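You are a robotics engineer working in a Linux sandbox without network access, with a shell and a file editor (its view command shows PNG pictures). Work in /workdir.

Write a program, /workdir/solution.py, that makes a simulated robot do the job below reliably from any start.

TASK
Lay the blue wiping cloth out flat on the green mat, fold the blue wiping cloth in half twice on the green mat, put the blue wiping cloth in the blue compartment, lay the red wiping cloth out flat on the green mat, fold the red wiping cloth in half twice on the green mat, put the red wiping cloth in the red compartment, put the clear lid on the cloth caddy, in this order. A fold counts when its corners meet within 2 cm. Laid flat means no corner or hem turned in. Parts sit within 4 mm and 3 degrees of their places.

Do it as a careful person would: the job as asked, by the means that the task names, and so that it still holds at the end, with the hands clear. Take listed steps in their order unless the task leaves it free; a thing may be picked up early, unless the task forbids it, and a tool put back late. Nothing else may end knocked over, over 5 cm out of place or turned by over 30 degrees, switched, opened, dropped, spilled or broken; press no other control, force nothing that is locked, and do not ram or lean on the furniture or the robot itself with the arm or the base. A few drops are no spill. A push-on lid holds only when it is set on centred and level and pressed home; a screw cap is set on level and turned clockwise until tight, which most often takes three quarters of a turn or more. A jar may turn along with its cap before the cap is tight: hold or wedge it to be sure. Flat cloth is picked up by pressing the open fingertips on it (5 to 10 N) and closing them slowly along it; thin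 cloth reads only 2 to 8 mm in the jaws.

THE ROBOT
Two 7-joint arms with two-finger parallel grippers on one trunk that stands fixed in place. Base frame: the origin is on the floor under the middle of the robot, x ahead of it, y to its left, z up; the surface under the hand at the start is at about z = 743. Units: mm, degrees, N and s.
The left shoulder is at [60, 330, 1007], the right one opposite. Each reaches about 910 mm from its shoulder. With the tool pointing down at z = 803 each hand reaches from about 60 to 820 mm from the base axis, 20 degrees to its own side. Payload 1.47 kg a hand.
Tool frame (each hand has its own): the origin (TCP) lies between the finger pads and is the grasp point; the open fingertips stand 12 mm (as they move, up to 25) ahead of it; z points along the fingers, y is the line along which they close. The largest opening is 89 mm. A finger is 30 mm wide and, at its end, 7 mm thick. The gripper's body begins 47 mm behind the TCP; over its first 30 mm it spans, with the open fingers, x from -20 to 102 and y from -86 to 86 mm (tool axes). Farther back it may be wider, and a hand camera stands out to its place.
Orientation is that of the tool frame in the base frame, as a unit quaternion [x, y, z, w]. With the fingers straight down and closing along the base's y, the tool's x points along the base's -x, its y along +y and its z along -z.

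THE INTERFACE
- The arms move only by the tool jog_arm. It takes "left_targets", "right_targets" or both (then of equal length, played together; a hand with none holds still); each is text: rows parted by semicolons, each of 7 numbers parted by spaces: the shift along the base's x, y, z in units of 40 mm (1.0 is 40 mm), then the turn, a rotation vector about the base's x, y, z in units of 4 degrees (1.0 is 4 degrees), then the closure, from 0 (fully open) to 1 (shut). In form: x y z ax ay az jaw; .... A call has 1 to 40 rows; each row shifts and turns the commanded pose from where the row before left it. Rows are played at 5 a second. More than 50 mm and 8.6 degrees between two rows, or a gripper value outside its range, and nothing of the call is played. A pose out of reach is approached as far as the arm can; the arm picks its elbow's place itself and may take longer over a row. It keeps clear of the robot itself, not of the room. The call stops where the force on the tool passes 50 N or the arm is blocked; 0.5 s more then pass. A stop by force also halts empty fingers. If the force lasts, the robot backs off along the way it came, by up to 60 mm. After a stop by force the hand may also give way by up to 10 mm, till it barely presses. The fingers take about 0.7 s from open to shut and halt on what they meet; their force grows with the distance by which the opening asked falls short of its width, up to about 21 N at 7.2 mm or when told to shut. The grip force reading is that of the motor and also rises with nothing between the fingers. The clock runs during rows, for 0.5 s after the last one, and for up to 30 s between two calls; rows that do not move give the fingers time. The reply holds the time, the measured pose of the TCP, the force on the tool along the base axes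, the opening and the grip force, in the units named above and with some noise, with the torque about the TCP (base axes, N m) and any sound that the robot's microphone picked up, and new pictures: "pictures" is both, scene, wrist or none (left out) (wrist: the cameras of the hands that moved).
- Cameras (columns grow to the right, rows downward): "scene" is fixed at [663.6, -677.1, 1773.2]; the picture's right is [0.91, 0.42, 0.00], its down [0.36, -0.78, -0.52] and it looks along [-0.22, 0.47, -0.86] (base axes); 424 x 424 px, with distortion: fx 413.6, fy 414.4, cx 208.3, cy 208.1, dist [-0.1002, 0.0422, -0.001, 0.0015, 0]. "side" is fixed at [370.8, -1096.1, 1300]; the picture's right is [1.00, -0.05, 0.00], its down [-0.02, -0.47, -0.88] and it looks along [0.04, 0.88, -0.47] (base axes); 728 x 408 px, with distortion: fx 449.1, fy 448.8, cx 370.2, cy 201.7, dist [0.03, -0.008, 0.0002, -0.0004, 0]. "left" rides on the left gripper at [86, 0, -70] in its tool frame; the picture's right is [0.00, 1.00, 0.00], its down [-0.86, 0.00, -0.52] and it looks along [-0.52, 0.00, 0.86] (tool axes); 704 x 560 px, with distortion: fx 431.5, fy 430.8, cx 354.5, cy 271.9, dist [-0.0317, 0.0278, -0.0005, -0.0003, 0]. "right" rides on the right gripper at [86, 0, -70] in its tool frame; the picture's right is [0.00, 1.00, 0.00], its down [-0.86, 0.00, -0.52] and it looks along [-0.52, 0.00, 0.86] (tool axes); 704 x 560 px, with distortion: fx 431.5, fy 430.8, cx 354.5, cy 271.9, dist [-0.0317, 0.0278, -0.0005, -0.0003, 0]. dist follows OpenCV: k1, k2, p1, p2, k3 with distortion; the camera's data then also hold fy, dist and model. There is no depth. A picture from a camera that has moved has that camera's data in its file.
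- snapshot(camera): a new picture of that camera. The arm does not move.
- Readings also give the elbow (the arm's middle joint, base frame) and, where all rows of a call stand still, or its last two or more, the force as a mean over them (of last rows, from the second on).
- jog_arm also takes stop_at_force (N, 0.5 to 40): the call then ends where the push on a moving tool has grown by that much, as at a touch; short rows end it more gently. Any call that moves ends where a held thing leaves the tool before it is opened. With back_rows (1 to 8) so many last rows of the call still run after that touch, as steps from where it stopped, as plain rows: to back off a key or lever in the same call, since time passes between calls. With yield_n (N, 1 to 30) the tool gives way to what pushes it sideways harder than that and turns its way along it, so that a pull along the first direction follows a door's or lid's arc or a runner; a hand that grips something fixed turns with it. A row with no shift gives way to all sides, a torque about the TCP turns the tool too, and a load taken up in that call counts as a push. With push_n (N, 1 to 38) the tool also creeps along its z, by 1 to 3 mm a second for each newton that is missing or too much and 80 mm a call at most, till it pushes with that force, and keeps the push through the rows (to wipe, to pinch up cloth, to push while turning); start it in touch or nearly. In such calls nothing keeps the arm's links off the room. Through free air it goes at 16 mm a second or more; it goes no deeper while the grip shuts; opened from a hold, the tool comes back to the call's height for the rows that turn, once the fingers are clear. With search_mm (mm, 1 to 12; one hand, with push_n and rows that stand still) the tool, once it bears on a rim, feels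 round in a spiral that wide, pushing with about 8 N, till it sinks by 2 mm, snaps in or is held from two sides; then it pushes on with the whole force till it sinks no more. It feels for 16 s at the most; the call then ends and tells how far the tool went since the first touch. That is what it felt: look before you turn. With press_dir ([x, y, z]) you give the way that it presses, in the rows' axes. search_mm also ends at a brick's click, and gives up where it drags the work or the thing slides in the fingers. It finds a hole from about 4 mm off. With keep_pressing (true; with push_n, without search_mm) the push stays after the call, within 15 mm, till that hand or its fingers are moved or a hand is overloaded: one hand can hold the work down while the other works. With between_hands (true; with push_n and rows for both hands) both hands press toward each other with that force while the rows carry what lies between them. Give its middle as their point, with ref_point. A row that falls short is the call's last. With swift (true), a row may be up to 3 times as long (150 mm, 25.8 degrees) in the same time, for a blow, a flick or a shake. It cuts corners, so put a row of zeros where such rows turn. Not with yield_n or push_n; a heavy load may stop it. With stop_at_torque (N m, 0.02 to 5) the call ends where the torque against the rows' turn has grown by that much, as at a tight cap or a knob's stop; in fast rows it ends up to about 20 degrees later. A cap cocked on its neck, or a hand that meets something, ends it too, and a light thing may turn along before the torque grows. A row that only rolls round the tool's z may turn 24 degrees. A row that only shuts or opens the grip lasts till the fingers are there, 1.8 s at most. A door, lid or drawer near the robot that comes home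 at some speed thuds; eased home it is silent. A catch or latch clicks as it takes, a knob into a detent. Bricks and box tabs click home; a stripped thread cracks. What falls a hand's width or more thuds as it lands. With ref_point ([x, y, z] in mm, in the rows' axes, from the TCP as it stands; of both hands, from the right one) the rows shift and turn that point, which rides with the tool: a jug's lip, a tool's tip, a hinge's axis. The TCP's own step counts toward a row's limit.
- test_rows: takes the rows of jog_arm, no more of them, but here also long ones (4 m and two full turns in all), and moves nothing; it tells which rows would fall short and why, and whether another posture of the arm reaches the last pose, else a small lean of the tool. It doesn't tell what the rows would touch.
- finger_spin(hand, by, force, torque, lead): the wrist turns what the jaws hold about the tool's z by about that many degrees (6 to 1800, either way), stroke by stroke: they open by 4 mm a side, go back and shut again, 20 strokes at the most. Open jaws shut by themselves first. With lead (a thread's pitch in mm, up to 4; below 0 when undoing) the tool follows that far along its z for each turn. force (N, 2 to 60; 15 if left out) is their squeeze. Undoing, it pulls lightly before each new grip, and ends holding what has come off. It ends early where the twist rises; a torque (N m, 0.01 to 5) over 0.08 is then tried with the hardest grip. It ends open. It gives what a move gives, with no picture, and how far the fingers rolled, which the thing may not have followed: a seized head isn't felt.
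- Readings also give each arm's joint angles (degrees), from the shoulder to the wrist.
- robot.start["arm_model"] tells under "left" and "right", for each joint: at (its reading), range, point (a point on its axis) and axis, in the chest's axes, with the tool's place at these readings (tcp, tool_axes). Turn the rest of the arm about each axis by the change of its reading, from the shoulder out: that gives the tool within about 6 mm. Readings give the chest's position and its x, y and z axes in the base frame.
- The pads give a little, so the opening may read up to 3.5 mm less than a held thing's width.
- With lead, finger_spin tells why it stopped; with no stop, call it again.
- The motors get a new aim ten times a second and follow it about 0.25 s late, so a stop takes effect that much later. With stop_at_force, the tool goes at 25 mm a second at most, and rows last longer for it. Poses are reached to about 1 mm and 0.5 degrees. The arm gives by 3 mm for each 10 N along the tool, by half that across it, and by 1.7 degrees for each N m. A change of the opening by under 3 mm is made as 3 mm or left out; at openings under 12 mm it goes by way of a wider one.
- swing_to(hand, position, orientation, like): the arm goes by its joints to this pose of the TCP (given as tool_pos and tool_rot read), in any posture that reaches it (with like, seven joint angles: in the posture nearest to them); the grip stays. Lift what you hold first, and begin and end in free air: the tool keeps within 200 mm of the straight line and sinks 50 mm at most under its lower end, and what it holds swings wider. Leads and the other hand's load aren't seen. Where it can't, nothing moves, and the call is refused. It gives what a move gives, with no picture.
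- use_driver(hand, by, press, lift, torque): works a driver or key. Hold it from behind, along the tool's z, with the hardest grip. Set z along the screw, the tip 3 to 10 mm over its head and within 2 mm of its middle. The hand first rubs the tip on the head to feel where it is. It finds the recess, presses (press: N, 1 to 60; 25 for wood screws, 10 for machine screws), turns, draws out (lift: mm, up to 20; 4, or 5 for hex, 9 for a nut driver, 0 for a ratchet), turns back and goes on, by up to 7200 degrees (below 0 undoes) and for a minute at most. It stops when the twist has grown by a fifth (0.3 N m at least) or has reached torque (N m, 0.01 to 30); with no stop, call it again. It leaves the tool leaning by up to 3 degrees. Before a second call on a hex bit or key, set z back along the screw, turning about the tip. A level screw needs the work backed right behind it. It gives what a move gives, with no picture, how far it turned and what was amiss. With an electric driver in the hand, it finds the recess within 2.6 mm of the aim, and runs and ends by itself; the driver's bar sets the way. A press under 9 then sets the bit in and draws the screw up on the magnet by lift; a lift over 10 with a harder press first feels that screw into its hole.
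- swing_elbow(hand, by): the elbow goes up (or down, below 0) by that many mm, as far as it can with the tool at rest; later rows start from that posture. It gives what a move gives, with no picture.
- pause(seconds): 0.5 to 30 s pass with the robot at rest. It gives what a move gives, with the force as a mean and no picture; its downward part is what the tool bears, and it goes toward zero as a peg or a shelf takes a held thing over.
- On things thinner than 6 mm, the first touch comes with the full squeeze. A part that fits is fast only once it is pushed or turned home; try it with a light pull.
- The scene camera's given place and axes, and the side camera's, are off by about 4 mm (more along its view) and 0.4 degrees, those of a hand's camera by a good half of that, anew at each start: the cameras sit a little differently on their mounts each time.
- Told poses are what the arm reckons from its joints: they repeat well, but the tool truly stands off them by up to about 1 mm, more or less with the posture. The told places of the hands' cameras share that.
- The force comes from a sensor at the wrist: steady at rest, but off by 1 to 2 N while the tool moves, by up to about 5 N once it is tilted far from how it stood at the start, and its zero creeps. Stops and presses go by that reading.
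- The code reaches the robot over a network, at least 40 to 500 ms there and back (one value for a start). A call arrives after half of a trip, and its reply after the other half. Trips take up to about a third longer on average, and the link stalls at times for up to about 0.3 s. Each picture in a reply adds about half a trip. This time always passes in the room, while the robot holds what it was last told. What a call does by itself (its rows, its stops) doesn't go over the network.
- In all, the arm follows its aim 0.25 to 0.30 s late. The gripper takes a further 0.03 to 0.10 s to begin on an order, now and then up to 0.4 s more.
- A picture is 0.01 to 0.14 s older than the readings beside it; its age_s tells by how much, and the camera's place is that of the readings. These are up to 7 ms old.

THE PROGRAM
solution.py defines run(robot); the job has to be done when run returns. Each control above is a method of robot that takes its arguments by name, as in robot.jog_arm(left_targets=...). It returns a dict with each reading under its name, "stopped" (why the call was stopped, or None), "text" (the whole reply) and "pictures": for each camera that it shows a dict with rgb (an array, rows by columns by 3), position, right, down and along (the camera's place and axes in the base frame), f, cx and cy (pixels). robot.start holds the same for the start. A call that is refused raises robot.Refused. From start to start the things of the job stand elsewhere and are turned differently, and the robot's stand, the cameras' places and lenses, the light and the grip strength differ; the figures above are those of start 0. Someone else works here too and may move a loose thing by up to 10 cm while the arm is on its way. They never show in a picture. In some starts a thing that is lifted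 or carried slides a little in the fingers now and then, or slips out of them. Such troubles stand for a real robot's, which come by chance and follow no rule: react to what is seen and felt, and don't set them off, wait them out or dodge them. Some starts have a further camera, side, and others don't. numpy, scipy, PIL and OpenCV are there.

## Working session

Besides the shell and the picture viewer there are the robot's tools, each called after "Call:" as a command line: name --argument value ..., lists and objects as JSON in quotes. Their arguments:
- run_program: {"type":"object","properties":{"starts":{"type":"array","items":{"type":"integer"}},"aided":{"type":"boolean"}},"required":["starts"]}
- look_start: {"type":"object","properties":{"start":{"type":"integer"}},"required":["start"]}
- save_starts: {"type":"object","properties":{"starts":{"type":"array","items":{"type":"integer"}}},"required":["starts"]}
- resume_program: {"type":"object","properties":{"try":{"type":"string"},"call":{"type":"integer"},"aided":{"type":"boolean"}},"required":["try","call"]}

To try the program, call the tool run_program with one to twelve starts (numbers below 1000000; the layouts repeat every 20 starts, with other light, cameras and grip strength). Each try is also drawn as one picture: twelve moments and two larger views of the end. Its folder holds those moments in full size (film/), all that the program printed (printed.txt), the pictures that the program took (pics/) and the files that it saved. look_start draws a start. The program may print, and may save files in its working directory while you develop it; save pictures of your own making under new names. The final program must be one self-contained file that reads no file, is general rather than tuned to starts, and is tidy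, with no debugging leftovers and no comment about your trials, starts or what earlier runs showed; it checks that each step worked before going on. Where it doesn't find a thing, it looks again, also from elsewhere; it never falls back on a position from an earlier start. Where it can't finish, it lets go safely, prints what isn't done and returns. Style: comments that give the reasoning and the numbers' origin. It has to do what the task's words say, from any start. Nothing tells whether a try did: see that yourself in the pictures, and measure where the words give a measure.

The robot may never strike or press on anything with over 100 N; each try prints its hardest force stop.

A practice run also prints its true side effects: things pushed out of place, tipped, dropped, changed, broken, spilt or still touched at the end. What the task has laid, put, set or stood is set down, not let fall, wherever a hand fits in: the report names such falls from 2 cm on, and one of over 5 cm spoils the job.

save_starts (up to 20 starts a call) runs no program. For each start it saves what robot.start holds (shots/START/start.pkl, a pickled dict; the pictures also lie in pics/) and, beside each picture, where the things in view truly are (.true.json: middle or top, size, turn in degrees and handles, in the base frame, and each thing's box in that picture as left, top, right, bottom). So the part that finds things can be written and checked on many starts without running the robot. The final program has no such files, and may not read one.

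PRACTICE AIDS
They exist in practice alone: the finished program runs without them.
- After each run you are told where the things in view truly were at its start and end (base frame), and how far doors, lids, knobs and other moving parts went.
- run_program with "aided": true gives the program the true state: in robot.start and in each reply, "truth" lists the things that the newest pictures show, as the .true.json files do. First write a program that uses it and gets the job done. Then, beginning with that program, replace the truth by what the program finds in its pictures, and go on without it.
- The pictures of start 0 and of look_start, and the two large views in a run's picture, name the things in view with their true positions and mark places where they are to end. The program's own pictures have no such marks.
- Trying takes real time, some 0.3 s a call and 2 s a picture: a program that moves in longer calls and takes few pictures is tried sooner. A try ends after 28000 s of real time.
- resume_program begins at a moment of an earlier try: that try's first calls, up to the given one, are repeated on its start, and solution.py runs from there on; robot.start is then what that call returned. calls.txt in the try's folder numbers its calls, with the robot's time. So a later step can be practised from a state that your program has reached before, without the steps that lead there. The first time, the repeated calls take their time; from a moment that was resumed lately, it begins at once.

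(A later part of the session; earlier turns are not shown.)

```bash
cd /workdir; cat src/b_vision.py; diff <(sed -n '/def floor/,/def hem_holds/p' src_053/d_job.py) <(sed -n '/def floor/,/def hem_holds/p' src/d_job.py)
```

```text
# ---------------------------------------------------------------- vision

SIDE = 274.0        # a cloth's side, measured on one that lies flat
SEEN = SIDE + 7     # the same in an outline, which takes in some blur and shadow
CELL = SIDE / 4     # its white stripes part it into 4 by 4 squares
STRIPE = 5.4        # their width; each square has one along two of its sides


def project(shot, points):
    """Pixels of base-frame points; points that the lens model cannot place get -9."""
    d = np.asarray(points, float) - shot["position"]
    depth = d @ shot["along"]
    x, y = d @ shot["right"] / np.maximum(depth, 1), d @ shot["down"] / np.maximum(depth, 1)
    k1, k2, p1, p2, k3 = shot.get("dist", np.zeros(5))
    r = x * x + y * y
    gain = 1 + r * (k1 + r * (k2 + r * k3))
    u = shot["cx"] + shot["f"] * (x * gain + 2 * p1 * x * y + p2 * (r + 2 * x * x))
    v = shot["cy"] + shot.get("fy", shot["f"]) * (y * gain + p1 * (r + 2 * y * y) + 2 * p2 * x * y)
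    return np.where(((depth < 1) | (r > 1.6))[..., None], -9.0, np.stack([u, v], -1))


def rays(shot, pixels):
    """Base-frame directions of pixels."""
    lens = np.array([[shot["f"], 0, shot["cx"]], [0, shot.get("fy", shot["f"]), shot["cy"]], [0, 0, 1]])
    flat = cv2.undistortPoints(np.asarray(pixels, float).reshape(-1, 1, 2), lens,
                               np.asarray(shot.get("dist", np.zeros(5)), float))[:, 0]
    return shot["along"] + flat[:, :1] * shot["right"] + flat[:, 1:] * shot["down"]


def finger_mask(shot):
    """The part of a hand camera's picture that its own fingers cover."""
    mask = np.zeros(shot["rgb"].shape[:2], np.uint8)
    if "hand" in shot:
        tip, axes, opening = shot["hand"]
        end = 2 - tip_shortfall(opening)
        for side in (1, -1):
            # 30 mm wide, and thicker toward the knuckle than the 7 mm at the end.
            box = [[x, side * (opening / 2 + y), z] for x in (-17, 17)
                   for y, z in ((-2, end), (10, end), (-2, -62), (34, -62), (18, end - 25))]
            d = (tip + np.array(box) @ axes.T) - shot["position"]
            pixels = np.stack([d @ shot["right"], d @ shot["down"]], 1) / (d @ shot["along"])[:, None]
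            pixels = pixels * shot["f"] + [shot["cx"], shot["cy"]]
            cv2.fillConvexPoly(mask, cv2.convexHull(pixels.astype(np.int32)), 1)
    return mask


def colour_mask(rgb, colour):
    """Ratios of the channels, so that shade and exposure drop out."""
    r, g, b = (cv2.GaussianBlur(rgb.astype(np.float32), (0, 0), 0.7) + 2).transpose(2, 0, 1)
    if colour == "blue":
        return (b > 1.4 * r) & (b > 1.13 * g) & (b > 28)
    if colour == "red":
        # Green no higher than a little over blue keeps orange things out.
        return (r > 1.6 * g) & (r > 1.5 * b) & (g < 1.6 * b) & (r > 32)
    return (g > 1.25 * r) & (g > 1.08 * b) & (g > 20)


def disc(size):
    return cv2.getStructuringElement(cv2.MORPH_ELLIPSE, (size, size))


class TopView:
    """A picture laid onto a plane (level, or rising along y by `tilt`), a pixel a mm, indexed [x, y]."""

    def __init__(self, shot, centre, half=(330, 380), z=MAT_Z + 1.5, tilt=0.0):
        self.shot = shot
        self.origin = np.round(np.asarray(centre, float) - half)
        x, y = np.meshgrid(*(self.origin[i] + np.arange(2 * half[i]) for i in (0, 1)), indexing="ij")
        run, rise = np.multiply.outer(heading(tilt), y - centre[1])
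        pixels = project(shot, np.stack([x, centre[1] + run, z + rise], -1)).astype(np.float32)
        self.rgb = cv2.remap(shot["rgb"], pixels, None, cv2.INTER_LINEAR)
        free = 1 - finger_mask(shot)
        free[:1], free[-1:], free[:, :1], free[:, -1:] = 0, 0, 0, 0
        self.seen = cv2.remap(free, pixels, None, cv2.INTER_NEAREST)
        self.seen[:1], self.seen[-1:], self.seen[:, :1], self.seen[:, -1:] = 0, 0, 0, 0
        # Stripes and hems are near grey, the cloth between them is not.
        smooth = cv2.GaussianBlur(self.rgb.astype(np.float32), (0, 0), 0.8) + 2
        self.greyness = smooth.min(2) / smooth.max(2)
        self.stripes = cv2.morphologyEx(self.greyness, cv2.MORPH_TOPHAT, disc(13))

    def sample(self, layer, points):
        index = np.moveaxis(np.asarray(points, float) - self.origin, -1, 0)
        return map_coordinates(layer.astype(np.float32), index, order=1)

    def patches(self, mask, least=1500):
        """The connected parts of a mask with their holes filled, largest first."""
        mask = cv2.morphologyEx(mask.astype(np.uint8) & self.seen, cv2.MORPH_OPEN, disc(3))
        mask = cv2.morphologyEx(mask, cv2.MORPH_CLOSE, disc(11))  # bridges the 5 mm stripes
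        found = cv2.findContours(mask, cv2.RETR_EXTERNAL, cv2.CHAIN_APPROX_NONE)[0]
        found = sorted((c for c in found if cv2.contourArea(c) >= least), key=cv2.contourArea)
        return [Patch(self, c) for c in found[::-1]]

    def cloths(self, colour):
        body = colour_mask(self.rgb, colour)
        green = colour_mask(self.rgb, "green")
        # A pale hem shows only against the mat: it is what lies between the two colours.
        near = [cv2.dilate(m.astype(np.uint8), disc(13)) > 0 for m in (body, green)]
        table = cv2.morphologyEx((~body & ~green).astype(np.uint8), cv2.MORPH_OPEN, disc(13)) > 0
        return self.patches(body | (near[0] & near[1] & ~green & ~table))


class Patch:
    """An outline in a top view. It runs anticlockwise, so the inside is on its left."""

    def __init__(self, view, contour):
        self.view = view
        self.mask = np.zeros(view.seen.shape, np.uint8)
        cv2.drawContours(self.mask, [contour], -1, 1, -1)
        self.area = float(self.mask.sum())
        self.centre = np.argwhere(self.mask).mean(0) + view.origin
        points = contour[:, 0, ::-1].astype(float) + view.origin
        if np.sum(points[:, 0] * np.roll(points[:, 1], -1) - points[:, 1] * np.roll(points[:, 0], -1)) < 0:
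            points = points[::-1]
        # Smoothed over the pixel steps, with a point each millimetre.
        points = sum(np.roll(points, k, 0) for k in range(-2, 3)) / 5
        run = np.concatenate([[0], np.cumsum(np.linalg.norm(np.diff(points, axis=0), axis=1))])
        self.outline = np.stack([np.interp(np.arange(run[-1]), run, points[:, i]) for i in (0, 1)], 1)
        self.hidden = view.sample(cv2.erode(view.seen, disc(9)), self.outline) < 0.5
        self.whole = self.hidden.sum() < 12

    def box(self):
        """Smallest rectangle round it: centre, the axis nearest to x, size along and across that."""
        centre, size, angle = cv2.minAreaRect(self.outline.astype(np.float32))
        axis, size = np.array([np.cos(np.radians(angle)), np.sin(np.radians(angle))]), np.array(size)
        if abs(axis[0]) < abs(axis[1]):
            axis, size = across(axis), size[::-1]
        return np.array(centre), axis * np.sign(axis[0]), size

    def square(self):
        """Corners of a four-sided patch, where its sides meet: near left, far left, far right, near right."""
        centre, axis, size = self.box()
        local = (self.outline - centre) @ np.stack([axis, across(axis)], 1) / (size / 2)
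        sides = []
        for k, sign in ((0, -1), (1, 1), (0, 1), (1, -1)):
            points = self.outline[(sign * local[:, k] > 0.6) & (abs(local[:, 1 - k]) < 0.8)]
            sides.append(fit_line(points) if len(points) > 10 else
                         (centre + sign * size[k] / 2 * (axis, across(axis))[k], (across(axis), axis)[k]))
        return np.array([crossing(*sides[k], *sides[(k + 1) % 4]) for k in range(4)])

    def tips(self):
        """The same corners as they lie: a slack side draws its corner in from where the sides meet."""
        nearest = [np.linalg.norm(self.outline - end, axis=1).argmin() for end in self.square()]
        return np.array([crossing(*fit_line(self.stretch(i + 6, i + 30)), *fit_line(self.stretch(i - 6, i - 30)))
                         for i in nearest])

    def sides(self):
        """Left, far, right and near side, from tip to tip."""
        tips = self.tips()
        return np.linalg.norm(np.roll(tips, -1, 0) - tips, axis=1)

    def skew(self):
        """How far it is sheared from one side to the other; its diagonals differ by 1.41 times that."""
        tips = self.tips()
        return (length(tips[0] - tips[2]) - length(tips[1] - tips[3])) / np.sqrt(2)

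    def flaws(self):
        """The most that a corner is cut off, and the deepest dent in a side."""
        ends = self.square()
        cut = max(np.linalg.norm(self.outline - end, axis=1).min() for end in ends)
        depth = np.min([abs((self.outline - end) @ across(unit(side)))
                        for end, side in zip(ends, np.roll(ends, -1, 0) - ends)], 0)
        return float(cut), float(depth.max())

    def stripe(self, point, along):
        """The middle of the stripe that runs `along` within 20 mm of the point."""
        aside, run = np.arange(-20, 20.1, 0.5), np.arange(-14.0, 15.0, 2.0)
        points = point + aside[:, None, None] * across(along) + run[:, None] * along
        grey = np.median(self.view.sample(self.view.greyness, points), 1)
        peak = np.clip(grey - (np.median(grey) + grey.max()) / 2, 1e-9, None)
        return point + peak @ aside / peak.sum() * across(along)

    def wide_hem(self, way):
        """Of the hems toward `way` and away from it, one is a full stripe wide: the way to that one."""
        offset, whites = self.outline - self.centre, []
        between = abs(offset @ across(way)) < 0.35 * np.ptp(offset @ across(way))
        for side in (way, -way):
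            edge = self.outline[between & (offset @ side > 0)]
            grey = self.view.sample(self.view.greyness, edge - np.arange(-1.0, 11.0)[:, None, None] * side)
            whites.append(np.median(np.clip(grey - grey[-1], 0, None).sum(0)))
        return way if whites[0] > whites[1] else -way

    def halfway(self, point, along):
        """The cloth's middle line near the point: the edge of the middle stripe toward the wide hem."""
        return self.stripe(point, along) + STRIPE / 2 * self.wide_hem(across(along))

    def stretch(self, first, last):
        return self.outline[np.arange(first, last, 1 if last > first else -1) % len(self.outline)]

    def plain_round(self, point):
        """How far from the point the nearest stripe is, hems apart; 15 stray pixels do not count."""
        inner = cv2.erode(self.mask & self.view.seen, disc(15)) > 0
        marks = np.argwhere(inner & (self.view.stripes > 0.13)) + self.view.origin
        return min([CELL, *np.sort(np.linalg.norm(marks - point, axis=1))[15:16]])

    def corners(self):
        """The outline's sharp outward bends."""
        ahead, behind = (np.roll(self.outline, k, 0) - self.outline for k in (-22, 22))
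        angle = np.degrees(np.arctan2(ahead[:, 0] * behind[:, 1] - ahead[:, 1] * behind[:, 0],
                                      (ahead * behind).sum(1))) % 360
        least = np.min([np.roll(angle, k) for k in range(-20, 21)], 0)
        return [Corner(self, i) for i in np.flatnonzero((angle == least) & (angle < 135))
                if not self.hidden[i]]

    def hems(self):
        """Long straight runs of the outline from an own corner: (doubt, first end, last end)."""
        corners, found = self.corners(), []
        for corner in corners:
            for sense in (1, -1) if corner.doubt < 4 else ():
                points = self.stretch(corner.index, corner.index + sense * int(SEEN + 25))
                hidden = self.hidden[(corner.index + sense * np.arange(len(points))) % len(self.hidden)]
                run = 0
                for k in range(60, len(points), 4):
                    bow = abs((points[:k] - points[0]) @ across(unit(points[k] - points[0]))).max()
                    bend = unit(points[k] - points[k - 12]) @ unit(points[k] - points[0])
                    if bow > 16 or bend < 0.8 or hidden[k]:
                        break
                    run = k
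                end, doubt = points[run], 5.0
                for other in corners:
                    if length(other.place - points[run]) < 14:
                        end, doubt = other.place, min(other.doubt, 5.0)
                missing = SEEN - length(end - corner.place)
                if -14 < missing < 75:
                    found.append((corner.doubt + doubt + abs(missing) / 7, *(corner.place, end)[::sense]))
        return found

    def foothold(self, wish, ridge, opening, room=24):
        """The place nearest to `wish` where both open fingertips stand on the cloth."""
        shifts = np.mgrid[-room:room + 1:2, -room:room + 1:2].reshape(2, -1).T
        shifts = shifts[np.argsort(np.linalg.norm(shifts, axis=1))]
        cover = []
        for side in (1, -1):
            sole = [u * ridge + side * (opening / 2 + v) * across(ridge)
                    for u in np.linspace(-14, 14, 8) for v in (1, 4, 7)]
            cover.append(self.view.sample(self.mask, wish + shifts[:, None] + np.array(sole)).mean(1))
        cover = np.minimum(*cover)
        return wish + shifts[np.argmax(cover >= min(0.85, cover.max()))]


def fit_line(points):
    """Middle and direction (first to last) of points."""
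    middle = points.mean(0)
    way = np.linalg.svd(points - middle, full_matrices=False)[2][0]
    return middle, way * np.sign(way @ (points[-1] - points[0]))


def crossing(a, way_a, b, way_b):
    return a + way_a * np.linalg.lstsq(np.stack([way_a, -way_b], 1), b - a, rcond=None)[0][0]


class Corner:
    """A bend of a cloth's outline, and how much it looks like one of the cloth's own corners."""

    def __init__(self, patch, index):
        self.index = index
        self.place = patch.outline[index]
        (a, self.ahead), (b, self.behind) = (fit_line(patch.stretch(index + 6 * s, index + 48 * s)) for s in (1, -1))
        self.inward = unit(self.ahead + self.behind)
        meet = crossing(a, self.ahead, b, self.behind)
        if abs(self.ahead @ self.behind) < 0.77 and length(meet - self.place) < 8:
            self.place = meet
        near = patch.stretch(index - 10, index + 11)
        bend = np.degrees(np.arccos(np.clip(unit(near[0] - near[10]) @ unit(near[20] - near[10]), -1, 1)))
        # An own corner is sharp and a whole cell from any stripe; no other place is more than half a cell.
        self.doubt = (CELL - patch.plain_round(self.place)) / 11 + max(0.0, bend - 90) / 28


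LID = np.array([366.0, 184.0])  # the lid and the caddy's rim, measured in top views
RIM_Z = TABLE_Z + 50            # this and the lid's heights were measured by touch
SEAT_Z = RIM_Z - 7              # the lid stands on a 7 mm lip, which goes down inside the rim
PLATE = 10.0                    # the lid's top over the foot of that lip
KNOB = 30.0                     # the middle of its knob's head over the same; it is as wide


def fit_rim(view, centre, turns, search):
    """Centre and turn of the lid-sized rectangle with the sharpest edges near a guess."""
    light = np.log(view.rgb.astype(np.float32).mean(2) + 8)
    seen, best = cv2.erode(view.seen, disc(9)), (-1.0, centre, 0.0)
    for turn in turns:
        axes, score, middle = (heading(turn), across(heading(turn))), 1.0, np.array(centre, float)
        for k, (out, along) in enumerate((axes, axes[::-1])):
            # Both edges are searched a little farther than `search`, as the size is known to 2 mm.
            deep = np.arange(-search - 3, search + 3.5, 0.5)
            run = np.linspace(-0.4, 0.4, 40) * LID[1 - k]
            edges = []
            for side in (1, -1):
                points = centre + (side * LID[k] / 2 + deep)[:, None, None] * out + run[:, None] * along
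                step = view.sample(light, points + out) - view.sample(light, points - out)
                edges.append(abs(np.median(step * view.sample(seen, points), 1)))
            pairs = np.sqrt(np.outer(*edges)) * (abs(deep[:, None] - deep) <= 3)
            i, j = np.unravel_index(pairs.argmax(), pairs.shape)
            score, middle = score * np.sqrt(pairs[i, j]), middle + (deep[i] + deep[j]) / 2 * out
        best = max(best, (score, middle, float(turn)), key=lambda b: b[0])
    return best[1], best[2], best[0]


def knobs_in(view):
    """Places that look like the lid's knob: 30 mm wide with a dark outline (its top may shine)."""
    light = np.log(view.rgb.astype(np.float32).max(2) + 40)
    radius = np.hypot(*np.mgrid[-30:31, -30:31])
    sector = np.degrees(np.arctan2(*np.mgrid[-30:31, -30:31])) % 360 // 45

    def mean(layer, k, low, high):
        part = ((sector == k) & (radius > low) & (radius < high)).astype(np.float32)
        return cv2.filter2D(layer, -1, part / part.sum())

    # The outline has to show all the way round, which rules out edges and corners of dark things.
    darkest = cv2.erode(light, disc(5))
    contrast = np.min([mean(light, k, 21, 27) - mean(darkest, k, 12, 15) for k in range(8)], 0)
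    contrast *= cv2.erode(view.seen, disc(55))
    peaks = np.argwhere((contrast == cv2.dilate(contrast, disc(41))) & (contrast > 0.42))  # a knob has 0.6 or more
    ways, reach = np.stack([heading(a) for a in range(0, 360, 10)]), np.arange(11.0, 20.0, 0.25)
    for peak in sorted(peaks, key=lambda p: -contrast[tuple(p)])[:3]:
        place = peak + view.origin
        for _ in range(2):
            rise = np.gradient(view.sample(light, place + reach[:, None, None] * ways), axis=0)
            place = place + 2 * (reach[rise.argmax(0)] @ ways) / len(ways)
        yield place, contrast[tuple(peak)]


def caddy_in(shot, near):
    """Centre and turn of the open caddy, or None."""
    view = TopView(shot, near, (330, 260), RIM_Z)
    floors = [view.patches(colour_mask(view.rgb, colour), 12000) for colour in ("blue", "red")]
    pairs = [(a.box()[0], b.box()[0]) for a in floors[0] for b in floors[1] if 130 < length(a.centre - b.centre) < 200]
    if not pairs:
        return None
    blue, red = pairs[0]
    turn = (np.degrees(np.arctan2(*(red - blue)[::-1])) + 90) % 180 - 90
    # The floors lie deeper than the rim, so they seem nearer to the camera's foot than they are.
    eye = shot["position"]
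    centre = eye[:2] + ((blue + red) / 2 - eye[:2]) * (eye[2] - MAT_Z) / (eye[2] - RIM_Z)
    centre, turn, _ = fit_rim(view, centre, turn + np.arange(-5, 5.1, 0.25), 7)
    return np.array([*centre, turn])


def lid_in(shot, near):
    """Centre, turn and tilt of the lid: on the table, on the caddy, or leaning on it; or None."""
    best = (0.02, None)  # in log light its edges step by 0.1 or more, the knob's outline by 0.6
    # Leaning on the caddy's long wall, it is tilted by 16 degrees at least and 33 at most.
    for foot, tilt in ((TABLE_Z, 0), (SEAT_Z + 3, 0), *((TABLE_Z + 92 * heading(t)[1], t) for t in (18, 24, 30))):
        upright, back = heading(tilt)
        for knob, contrast in knobs_in(TopView(shot, near, (250, 220), foot + KNOB * upright)):
            centre = knob + [0, (KNOB - PLATE) * back]
            view = TopView(shot, centre, (220, 220), foot + PLATE * upright, tilt)
            turn = fit_rim(view, centre, np.arange(-45, 45, 1.5), 5)[1]
            turn, sharpness = fit_rim(view, centre, turn + np.arange(-1.5, 1.6, 0.25), 5)[1:]
            best = max(best, (sharpness * contrast, np.array([*centre, turn, tilt])), key=lambda b: b[0])
    return best[1]
3a4,6
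>     def failures_at(self, corner):
>         return sum(length(corner.place - place) < 45 for place in self.tried)
> 
7,8c10,11
<         26 mm in from that edge, the outer fingertip just stands on the hem. As in a pair
<         of hands, the left hand has its camera over the edge, the right one away from it.
---
>         A pinch at the very tip would kink it, and each failure sends the next one farther in. As in
>         a pair of hands, the left hand has its camera over the edge, the right one away from it.
10,12c13,15
<         side = corner.ahead + corner.behind
<         inward = across(edge) * np.sign(across(edge) @ side)
<         spot = cloth.foothold(corner.place + 20 * edge + 28 * inward, edge, 36.0)
---
>         inward = across(edge) * np.sign(across(edge) @ corner.inward)
>         deeper = 16 * min(self.failures_at(corner), 2)
>         spot = cloth.foothold(corner.place + (32 + deeper) * edge + (42 + deeper) * inward, edge, 36.0)
15,16c18,19
<     def next_hold(self, hand, cloth):
<         """The best corner for this hand while the other one holds on, or None."""
---
>     def next_hold(self, hand, cloth, released):
>         """The best corner for this hand while the other one holds on, with its spot and yaw; or None."""
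23,24c26
<                 # A corner that lies in line with the hands is the one that was just let go.
<                 fresh = self.released is None or length(spot - self.released) > 70
---
>                 fresh = all(length(spot - place) > 70 for place in released)
27,28c29,30
<                     doubt = corner.doubt + FAR * length(held - corner.place)
<                     options.append((doubt - edge @ toward / 2 + abs(yaw - PAIR_YAW[hand]) / 180, spot, yaw))
---
>                     doubt = corner.doubt + FAR * length(held - corner.place) + self.failures_at(corner) / 2
>                     options.append((doubt - edge @ toward / 2 + abs(yaw - PAIR_YAW[hand]) / 180, corner, spot, yaw))
30a33,44
>     def measure_drop(self, colour, spot):
>         """How far the cloth hangs from the left hand, seen from the side by the right one."""
>         arms, side_look = self.arms, pose(spot - [45, 250], MAT_Z + 160, -100.0, 89.0, 85.0)
>         arms.move({"right": [changed(side_look, pitch=50.0), side_look]})
>         self.hands.check_holds(["left"])
>         drop = hanging_length(arms.picture("right"), arms.tip("left"), colour, self.mat)
>         if drop is None:
>             # A short one ends above the background that it can be told from.
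>             arms.shift(["left"], (0, 0, -105), hold=1)
>             drop = hanging_length(arms.picture("right"), arms.tip("left"), colour, self.mat)
>         return drop or 130.0
> 
34c48
<         corners = [c for c in cloth.corners() if arms.reaches("left", c.place + 33 * c.inward)]
---
>         corners = [c for c in cloth.corners() if arms.reaches("left", c.place + 50 * c.inward)]
37c51
<         corner = min(corners, key=lambda c: c.doubt + self.hint[1] * length(c.place - self.hint[0]))
---
>         corner = min(corners, key=lambda c: c.doubt + self.failures_at(c) + self.hint[1] * length(c.place - self.hint[0]))
41,46c55,57
<         hands.pinch({"left": (spot, yaw_for("left", edge, 90.0))}, floor=self.floor(spot))
<         self.places[colour] = self.middle
<         held, spot = arms.pose["left"], self.mat + [0, 40]
<         side_look = pose(spot - [45, 250], MAT_Z + 160, -100.0, 89.0, 85.0)
<         arms.move({"left": [changed(held, z=MAT_Z + 200), pose(spot, MAT_Z + 375, PAIR_YAW["left"])]})
<         arms.move({"right": [changed(side_look, pitch=50.0), side_look]})
---
>         press = 8.0 if self.tried else 4.0
>         self.tried.append(corner.place)
>         hands.pinch({"left": (spot, yaw_for("left", edge, 90.0))}, press=press, floor=self.floor(spot))
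48c59,65
<         drop = hanging_length(arms.picture("right"), arms.tip("left"), colour, self.mat)
---
>         self.places[colour], self.tried = self.middle, []
>         hang = pose(self.mat + [0, 40], MAT_Z + 375, PAIR_YAW["left"])
>         arms.move({"left": [changed(arms.pose["left"], z=MAT_Z + 200), hang]})
>         if arms.wound_up("left"):
>             arms.unwind("left")
>             arms.move({"left": hang}, hold=5)
>         drop = self.measure_drop(colour, hang[:2])
57c74
<     def lay_pair(self, way, points, span, yaws=None, step=34.0, back=12.0):
---
>     def lay_pair(self, way, points, span, yaws=None, **landing):
60a78
>         self.tried = []
62,63c80,81
<         self.hands.lay(HANDS, (way, 0), points, step=step, back=back)
<         self.hint = (np.array([self.arms.pose['left'][0], self.middle[1]]), 0.0)
---
>         self.hands.lay(HANDS, (way, 0), points, **landing)
>         self.hint = (np.array([self.arms.pose["left"][0], self.middle[1]]), 0.0)
72,73c90,91
<         # From a corner it hangs by 280 mm or more; else the next lift goes by the tip that trails now.
<         if self.trail(colour, cloth) < 268:
---
>         # From a corner it hangs by 255 mm or more; else the next lift goes by the tip that trails now.
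>         if self.trail(colour, cloth) < 248:
75,78c93,95
<         cloth, self.released = self.held_cloth(colour, "right", arms.pose["left"][:2] - [0, 250]), None
<         # Pinches at the ends of an edge are 200 to 250 apart, those across the cloth 240 to 370.
<         for hand, way, edge in (("right", 1, 238), ("left", -1, 255), ("right", 1, 255)):
<             if not self.take_corner(hand, colour, cloth):
---
>         cloth, released = self.held_cloth(colour, "right", arms.pose["left"][:2] - [0, 230]), []
>         for hand, way in (("right", 1), ("left", -1), ("right", 1)):
>             if not self.take_corner(hand, colour, cloth, released):
80c97,99
<             span = hands.stretch()
---
>             # Pinches at the ends of an edge are up to 225 mm apart, those across the cloth about 260.
>             # Across it the weave gives, and stays sheared if it is pulled much farther.
>             span = hands.stretch(270.0)
82c101
<             if span < 150:
---
>             if span < 140:
84c103,104
<             self.lay_pair(way, ramp(172, 24) if span > edge else ramp(DROP, 16), span, PAIR_YAW)
---
>             crosswise = span > 235
>             self.lay_pair(way, ramp(172, 24) if crosswise else ramp(218, 18), span, PAIR_YAW, land=7.0, step=34.0)
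86c106
<             if span <= edge:
---
>             if not crosswise:
89c109
<             self.released = arms.pose[free][:2]
---
>             released = [arms.pose[free][:2]]
95c115
<     def take_corner(self, hand, colour, cloth):
---
>     def take_corner(self, hand, colour, cloth, released):
99c119
<             hold = self.next_hold(hand, cloth)
---
>             hold = self.next_hold(hand, cloth, released)
102,105c122,129
<             try:
<                 self.hands.pinch({hand: hold}, press=press, floor=self.floor(hold[0]))
<                 if arms.width(hand) < DOUBLE or not tries_left:
<                     return True
---
>             corner, spot, yaw = hold
>             self.tried.append(corner.place)
>             self.hands.pinch({hand: (spot, yaw)}, press=press, floor=self.floor(spot))
>             if arms.width(hand) < HELD:
>                 press = 8.0
>             elif arms.width(hand) < DOUBLE or not tries_left:
>                 return True
>             else:
108c132
<                 arms.move({hand: changed(arms.pose[hand], (*(25 * unit(hold[0] - cloth.centre)), -8))})
---
>                 arms.move({hand: changed(arms.pose[hand], (*(-20 * corner.inward), -8))})
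110,114c134
<             except Trouble:
<                 if arms.pose[hand][6] > 0 or arms.width(hand) >= HELD:
<                     raise
<                 press = 8.0
<             cloth = self.held_cloth(colour, hand, hold[0] + 0.2 * (hold[0] - arms.pose[OTHER[hand]][:2]))
---
>             cloth = self.held_cloth(colour, hand, spot + 0.2 * (spot - arms.pose[OTHER[hand]][:2]))
117c137
<     def hem_holds(self, cloth, ways=(1, -1)):
---
>     def hem_holds(self, cloth, ways, inset):
```

```bash
cd /workdir; cat dev/unf.py; sed -n '/def stretch/,/def carry_pair/p' src_053/c_cloth.py; grep -n "DROP" src_053/*.py
```

```text
import sys,re,glob,numpy as np
for f in sorted(glob.glob('/workdir/runs/%s_*/log.txt'%sys.argv[1])):
    L=open(f).read().splitlines(); out=None; last=0
    for l in L:
        m=re.search(r'pic (\d+)',l)
        if m: last=int(m.group(1))
        if '>> unfurl' in l: out=[f.split('/')[-2][4:], l.split()[0], 'k%d'%last, l.split()[-1]]; continue
        if out is None: continue
        if 'pinch' in l:
            out.append('| k%d '%last+re.search(r'pinch (\w)',l).group(1)+' w'+re.search(r' w([\d.]+)',l).group(1)+' F'+re.search(r'F \[\(([\d.]+)',l).group(1))
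        if ' hang l' in l and len(re.findall(r'[lr]\(',l))==1:
            z=float(re.search(r'l\(-?\d+,-?\d+,(\d+)',l).group(1)); out.append('z%d'%z)
        if l.startswith('span'): out.append(l)
        if 'Trouble:' in l: out.append('TROUBLE '+l.split(':')[1][:30]); print(*out); out=None; continue
        if 'seen' in l: out.append('=> '+re.search(r'area ([\d.]+)',l).group(1)); print(*out); out=None
    def stretch(self):
        """Part the hands until the cloth is taut; returns how far apart they may stay."""
        arms = self.arms
        line = unit((arms.pose["left"] - arms.pose["right"])[:2])
        arms.move({h: changed(arms.pose[h], (*(90 * OUTWARD[h] * line), 30)) for h in HANDS},
                  3.7, stop_at_force=3.5)
        self.check_holds(HANDS)
        # The stop comes 0.25 s late, which is about 4 mm for each hand.
        return length((arms.pose["left"] - arms.pose["right"])[:2]) - 8

    def carry_pair(self, middle, z, span, yaws=None, lean=0.0):
src_053/c_cloth.py:7:DROP = SIDE - 45    # a cloth hangs this far from pinches at its hem
src_053/d_job.py:181:            self.lay_pair(way, ramp(172, 24) if span > edge else ramp(DROP, 16), span, PAIR_YAW)
src_053/d_job.py:237:        self.lay_pair(way, ramp(DROP - 3, 14), length(holds["left"][0] - holds["right"][0]) - 1, step=V["hstep"], back=V["back"])
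```

```bash
cd /workdir; ls runs | sed 's/_start.*//' | uniq -c | tail -30; python3 dev/unf.py 053 2>&1 | cut -c1-220 | head -70
```

```text
      1 040
      1 041
      1 042
      1 043
      1 044
      1 045
      1 046
      1 047
      1 048
      1 049
      1 050
      1 051
      1 052
     12 053
      1 054
     12 055
      1 056
      1 057
      1 058
      1 059
      1 060
      1 061
      1 062
      1 063
      1 064
      1 065
      1 066
      1 067
      1 068
      1 069
start1 14s k4 0.27 | k4 l w3.2 F7.6 z348 | k6 r w2.4 F2.9 span 351 | k7 l w2.4 F4.7 span 218 => 0.889
start1 500s k24 0.47 | k24 l w2.4 F8.7 z382 | k26 r w2.4 F3.6 span 333 | k27 l w2.8 F2.2 span 207 => 0.859
start1 664s k31 0.27 | k31 l w4.4 F6.0 z230 => 0.333
start1 696s k33 0.34 | k33 l w2.8 F3.9 z339 | k35 r w2.8 F5.7 span 214 => 0.827
start11 16s k4 0.3 | k4 l w4.0 F7.6 z306 | k6 r w4.8 F6.5 | k7 r w5.2 F5.4 | k8 r w4.4 F4.3 span 211 => 0.303
start11 110s k10 0.32 | k10 l w4.0 F3.0 z232 => 0.295
start11 142s k12 0.31 | k12 l w4.8 F7.4 z232 => 0.273
start11 177s k14 0.29 | k14 l w2.4 F3.2 z341 | k16 r w4.0 F6.0 | k17 r w4.4 F5.0 | k18 r w4.4 F3.0 span 279 | k19 l w0.0 F4.0 | k20 l w1.6 F6.6 span 166 TROUBLE  stopped in row 20 (left hand)
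start11 323s k22 0.44 | k22 l w3.2 F2.6 z326 | k24 r w3.6 F5.5 | k25 r w3.6 F2.9 | k26 r w4.4 F2.8 span 303 | k27 l w4.8 F3.8 | k28 l w3.2 F5.2 span 135 TROUBLE  the hands hold the cloth too 
start11 456s k29 0.33 | k29 l w5.2 F3.0 z335 | k31 r w2.4 F7.5 span 316 | k32 l w2.4 F3.8 span 176 => 0.600
start11 546s k33 0.61 | k33 l w2.8 F4.0 z327 | k35 r w4.0 F4.9 | k36 r w4.8 F4.0 | k37 r w4.8 F3.5 span 321 | k38 l w2.4 F4.4 span 157 => 0.463
start12 18s k4 0.3 | k4 l w3.6 F8.6 z231 => 0.385
start12 48s k6 0.41 | k6 l w2.4 F8.3 z316 | k8 r w2.4 F3.3 span 309 | k9 l w2.4 F3.2 span 231 => 0.708
start12 346s k18 0.27 | k18 l w1.9 F8.5 z354 | k20 r w2.4 F2.8 span 336 | k21 l w2.9 F4.1 span 228 => 0.476
start12 481s k24 0.5 | k24 l w2.4 F8.3 z315 | k26 r w3.1 F2.4 span 256 | k27 l w4.8 F4.8 => 0.400
start12 558s k29 0.4 | k29 l w3.6 F3.6 z298 => 0.338
start12 590s k31 0.36 | k31 l w2.4 F2.3 z319 | k33 r w5.5 F4.9 | k34 r w2.4 F7.6 span 311 => 0.244
start12 664s k36 0.24 | k36 l w4.1 F2.2 z308 | k38 r w2.4 F3.1 span 267 | k39 l w2.4 F4.0 span 168 => 0.621
start16 17s k5 0.29 | k5 l w2.3 F4.8 z393 | k7 r w2.3 F4.2 span 314 | k8 l w2.3 F2.9 span 231 => 0.843
start16 200s k13 0.34 | k13 l w3.6 F7.6 z357 | k15 r w2.9 F3.8 TROUBLE  the left hand holds no cloth
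start16 306s k18 0.57 | k18 l w2.9 F3.6 z300 | k20 r w2.1 F4.7 span 266 | k21 l w2.9 F5.8 span 148 TROUBLE  the hands hold the cloth too 
start16 386s k22 0.26 | k22 l w4.4 F6.1 z278 => 0.274
start16 417s k24 0.28 | k24 l w3.6 F6.1 z302 | k26 r w2.9 F5.7 span 264 | k27 l w3.9 F5.7 | k28 l w3.6 F2.9 | k29 l w3.1 F3.4 span 167 => 0.218
start16 530s k30 0.22 | k30 l w3.6 F9.5 z230 => 0.214
start16 562s k32 0.23 | k32 l w3.1 F6.8 z307 | k34 r w3.9 F3.8 | k35 r w3.6 F4.2 | k36 r w3.9 F3.1 span 271 | k37 l w3.1 F4.8 span 155 => 0.503
start18 15s k4 0.28 | k4 l w3.2 F2.9 z320 | k6 r w2.4 F4.4 span 281 | k7 l w2.4 F2.4 span 203 => 0.684
start18 314s k18 0.64 | k18 l w2.8 F3.0 z403 | k20 r w2.8 F4.8 span 328 | k21 l w3.2 F3.3 span 208 => 0.352
start18 395s k22 0.37 | k22 l w3.6 F3.3 z348 | k24 r w3.6 F4.8 | k25 r w4.0 F4.8 | k26 r w5.2 F2.6 span 295 | k27 l w3.2 F1.8 span 184 => 0.285
start18 512s k28 0.3 | k28 l w4.0 F3.0 z338 | k30 r w3.2 F6.6 span 296 | k31 l w4.4 F3.3 | k32 l w4.8 F3.6 | k33 l w4.4 F5.1 span 194 => 0.287
start18 614s k34 0.31 | k34 l w2.0 F9.7 z331 | k36 r w2.0 F9.0 span 283 | k37 l w2.4 F4.9 span 172 => 0.618
start19 16s k5 0.27 | k5 l w2.4 F4.9 z332 | k7 r w2.8 F3.7 span 335 | k8 l w2.8 F3.4 span 207 => 0.829
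start19 174s k12 0.29 | k12 l w0.0 F7.0 TROUBLE  the left hand holds no cloth
start19 196s k13 0.3 | k13 l w0.0 F6.5 TROUBLE  the left hand holds no cloth
start19 219s k14 0.3 | k14 l w0.0 F7.4 TROUBLE  the left hand holds no cloth
start19 239s k15 0.3 | k15 l w2.4 F7.1 z315 | k17 r w2.0 F6.9 span 246 | k18 l w3.6 F3.4 => 0.362
start19 318s k19 0.37 | k19 l w2.8 F3.2 z382 | k21 r w3.6 F5.9 | k22 r w3.6 F4.1 | k23 r w4.1 F5.5 span 313 | k24 l w2.8 F3.4 span 227 => 0.902
start19 634s k36 0.28 | k36 l w3.6 F6.7 z230 => 0.320
start19 662s k38 0.32 | k38 l w2.4 F6.4 => 0.296
start19 694s k40 0.29 | k40 l w3.2 F5.8 => 0.260
start19 725s k42 0.24 | k42 l w2.4 F5.4 => 0.257
start19 756s k44 0.24 | k44 l w3.2 F6.3 => 0.237
start19 786s k46 0.23 | k46 l w4.3 F7.0 => 0.307
start22 14s k4 0.3 | k4 l w3.6 F10.4 z231 => 0.351
start22 43s k6 0.38 | k6 l w2.3 F6.4 z339 | k8 r w6.0 F7.4 | k9 r w3.9 F4.3 | k10 r w3.6 F4.3 span 196 => 0.369
start22 151s k12 0.4 | k12 l w4.7 F4.9 z230 => 0.241
start22 182s k14 0.25 | k14 l w3.6 F7.3 z313 => 0.284
start22 216s k17 0.31 | k17 l w2.9 F7.6 z302 | k19 r w3.6 F6.9 | k20 r w3.9 F5.1 | k21 r w3.6 F7.3 span 287 => 0.295
start22 302s k24 0.31 | k24 l w3.9 F4.9 z306 | k26 r w3.9 F4.7 | k27 r w3.9 F1.1 | k28 r w3.6 F3.7 span 242 | k29 l w2.1 F4.1 span 162 TROUBLE  stopped in row 20 (left hand)
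start22 412s k30 0.5 | k30 l w3.1 F2.1 z371 | k32 r w3.9 F3.3 | k33 r w0.0 F3.9 | k34 r w3.9 F5.8 span 332 | k35 l w9.9 F4.0 | k36 l w3.1 F3.3 span 162 TROUBLE  stopped in row 20 (left hand)
start22 533s k38 0.43 | k38 l w3.9 F2.5 z333 | k40 r w4.7 F2.6 | k41 r w0.0 F2.0 | k42 r w2.1 F7.1 span 317 | k43 l w7.3 F3.2 | k44 l w2.9 F2.2 span 218 => 0.580
start25 16s k4 0.27 | k4 l w2.9 F6.2 z314 | k6 r w2.9 F4.7 span 258 | k7 l w2.9 F1.7 span 233 => 0.775
start25 192s k12 0.28 | k12 l w2.9 F4.8 z311 | k14 r w0.0 F2.7 | k15 r w2.9 F6.9 span 365 | k16 l w3.6 F2.5 | k17 l w3.1 F3.3 span 321 => 0.401
start25 311s k19 0.43 | k19 l w3.6 F2.4 z285 => 0.286
start25 342s k21 0.3 | k21 l w5.5 F5.6 z231 => 0.185
start25 366s k23 0.2 | k23 l w3.6 F4.9 z231 => 0.222
start25 398s k25 0.23 | k25 l w2.9 F6.2 z306 | k27 r w0.0 F5.4 | k28 r w2.9 F7.9 span 222 => 0.762
start25 650s k38 0.38 | k38 l w2.4 F2.6 z271 => 0.357
start30 15s k4 0.3 | k4 l w2.6 F4.0 z390 | k6 r w2.9 F4.9 span 311 | k7 l w2.9 F3.1 span 234 => 0.838
start30 197s k12 0.53 | k12 l w6.1 F8.8 z265 => 0.301
start30 228s k14 0.31 | k14 l w0.0 F6.8 TROUBLE  the left hand holds no cloth
start30 309s k17 0.44 | k17 l w3.2 F10.5 z273 => 0.276
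start30 343s k19 0.29 | k19 l w2.9 F7.0 z317 | k21 r w2.9 F2.4 span 300 | k22 l w2.9 F2.4 span 224 => 0.923
start33 16s k4 0.27 | k4 l w6.1 F7.1 z231 => 0.267
start33 46s k6 0.29 | k6 l w0.0 F5.6 TROUBLE  the left hand holds no cloth
start33 67s k7 0.3 | k7 l w0.0 F5.6 TROUBLE  the left hand holds no cloth
start33 112s k9 0.4 | k9 l w2.5 F3.3 z347 | k11 r w2.5 F3.9 span 334 => 0.347
start33 182s k13 0.37 | k13 l w3.2 F3.4 z373 | k15 r w2.5 F3.1 span 324 | k16 l w4.0 F5.6 | k17 l w4.8 F3.0 | k18 l w4.0 F4.1 span 212 => 0.415
start33 287s k19 0.45 | k19 l w3.2 F4.1 z367 | k21 r w2.5 F2.5 span 312 | k22 l w4.4 F4.7 | k23 l w3.6 F4.6 | k24 l w3.6 F3.9 span 203 => 0.376
start33 426s k26 0.45 | k26 l w9.7 F6.6 z361 | k28 r w6.8 F3.3 | k29 r w4.4 F2.8 | k30 r w4.4 F3.0 span 268 | k31 l w0.0 F4.3 | k32 l w2.1 F7.5 span 247 => 0.317
start33 585s k34 0.38 | k34 l w3.2 F4.9 z302 | k36 r w2.5 F2.2 span 250 | k37 l w2.5 F3.4 span 222 => 0.362
```

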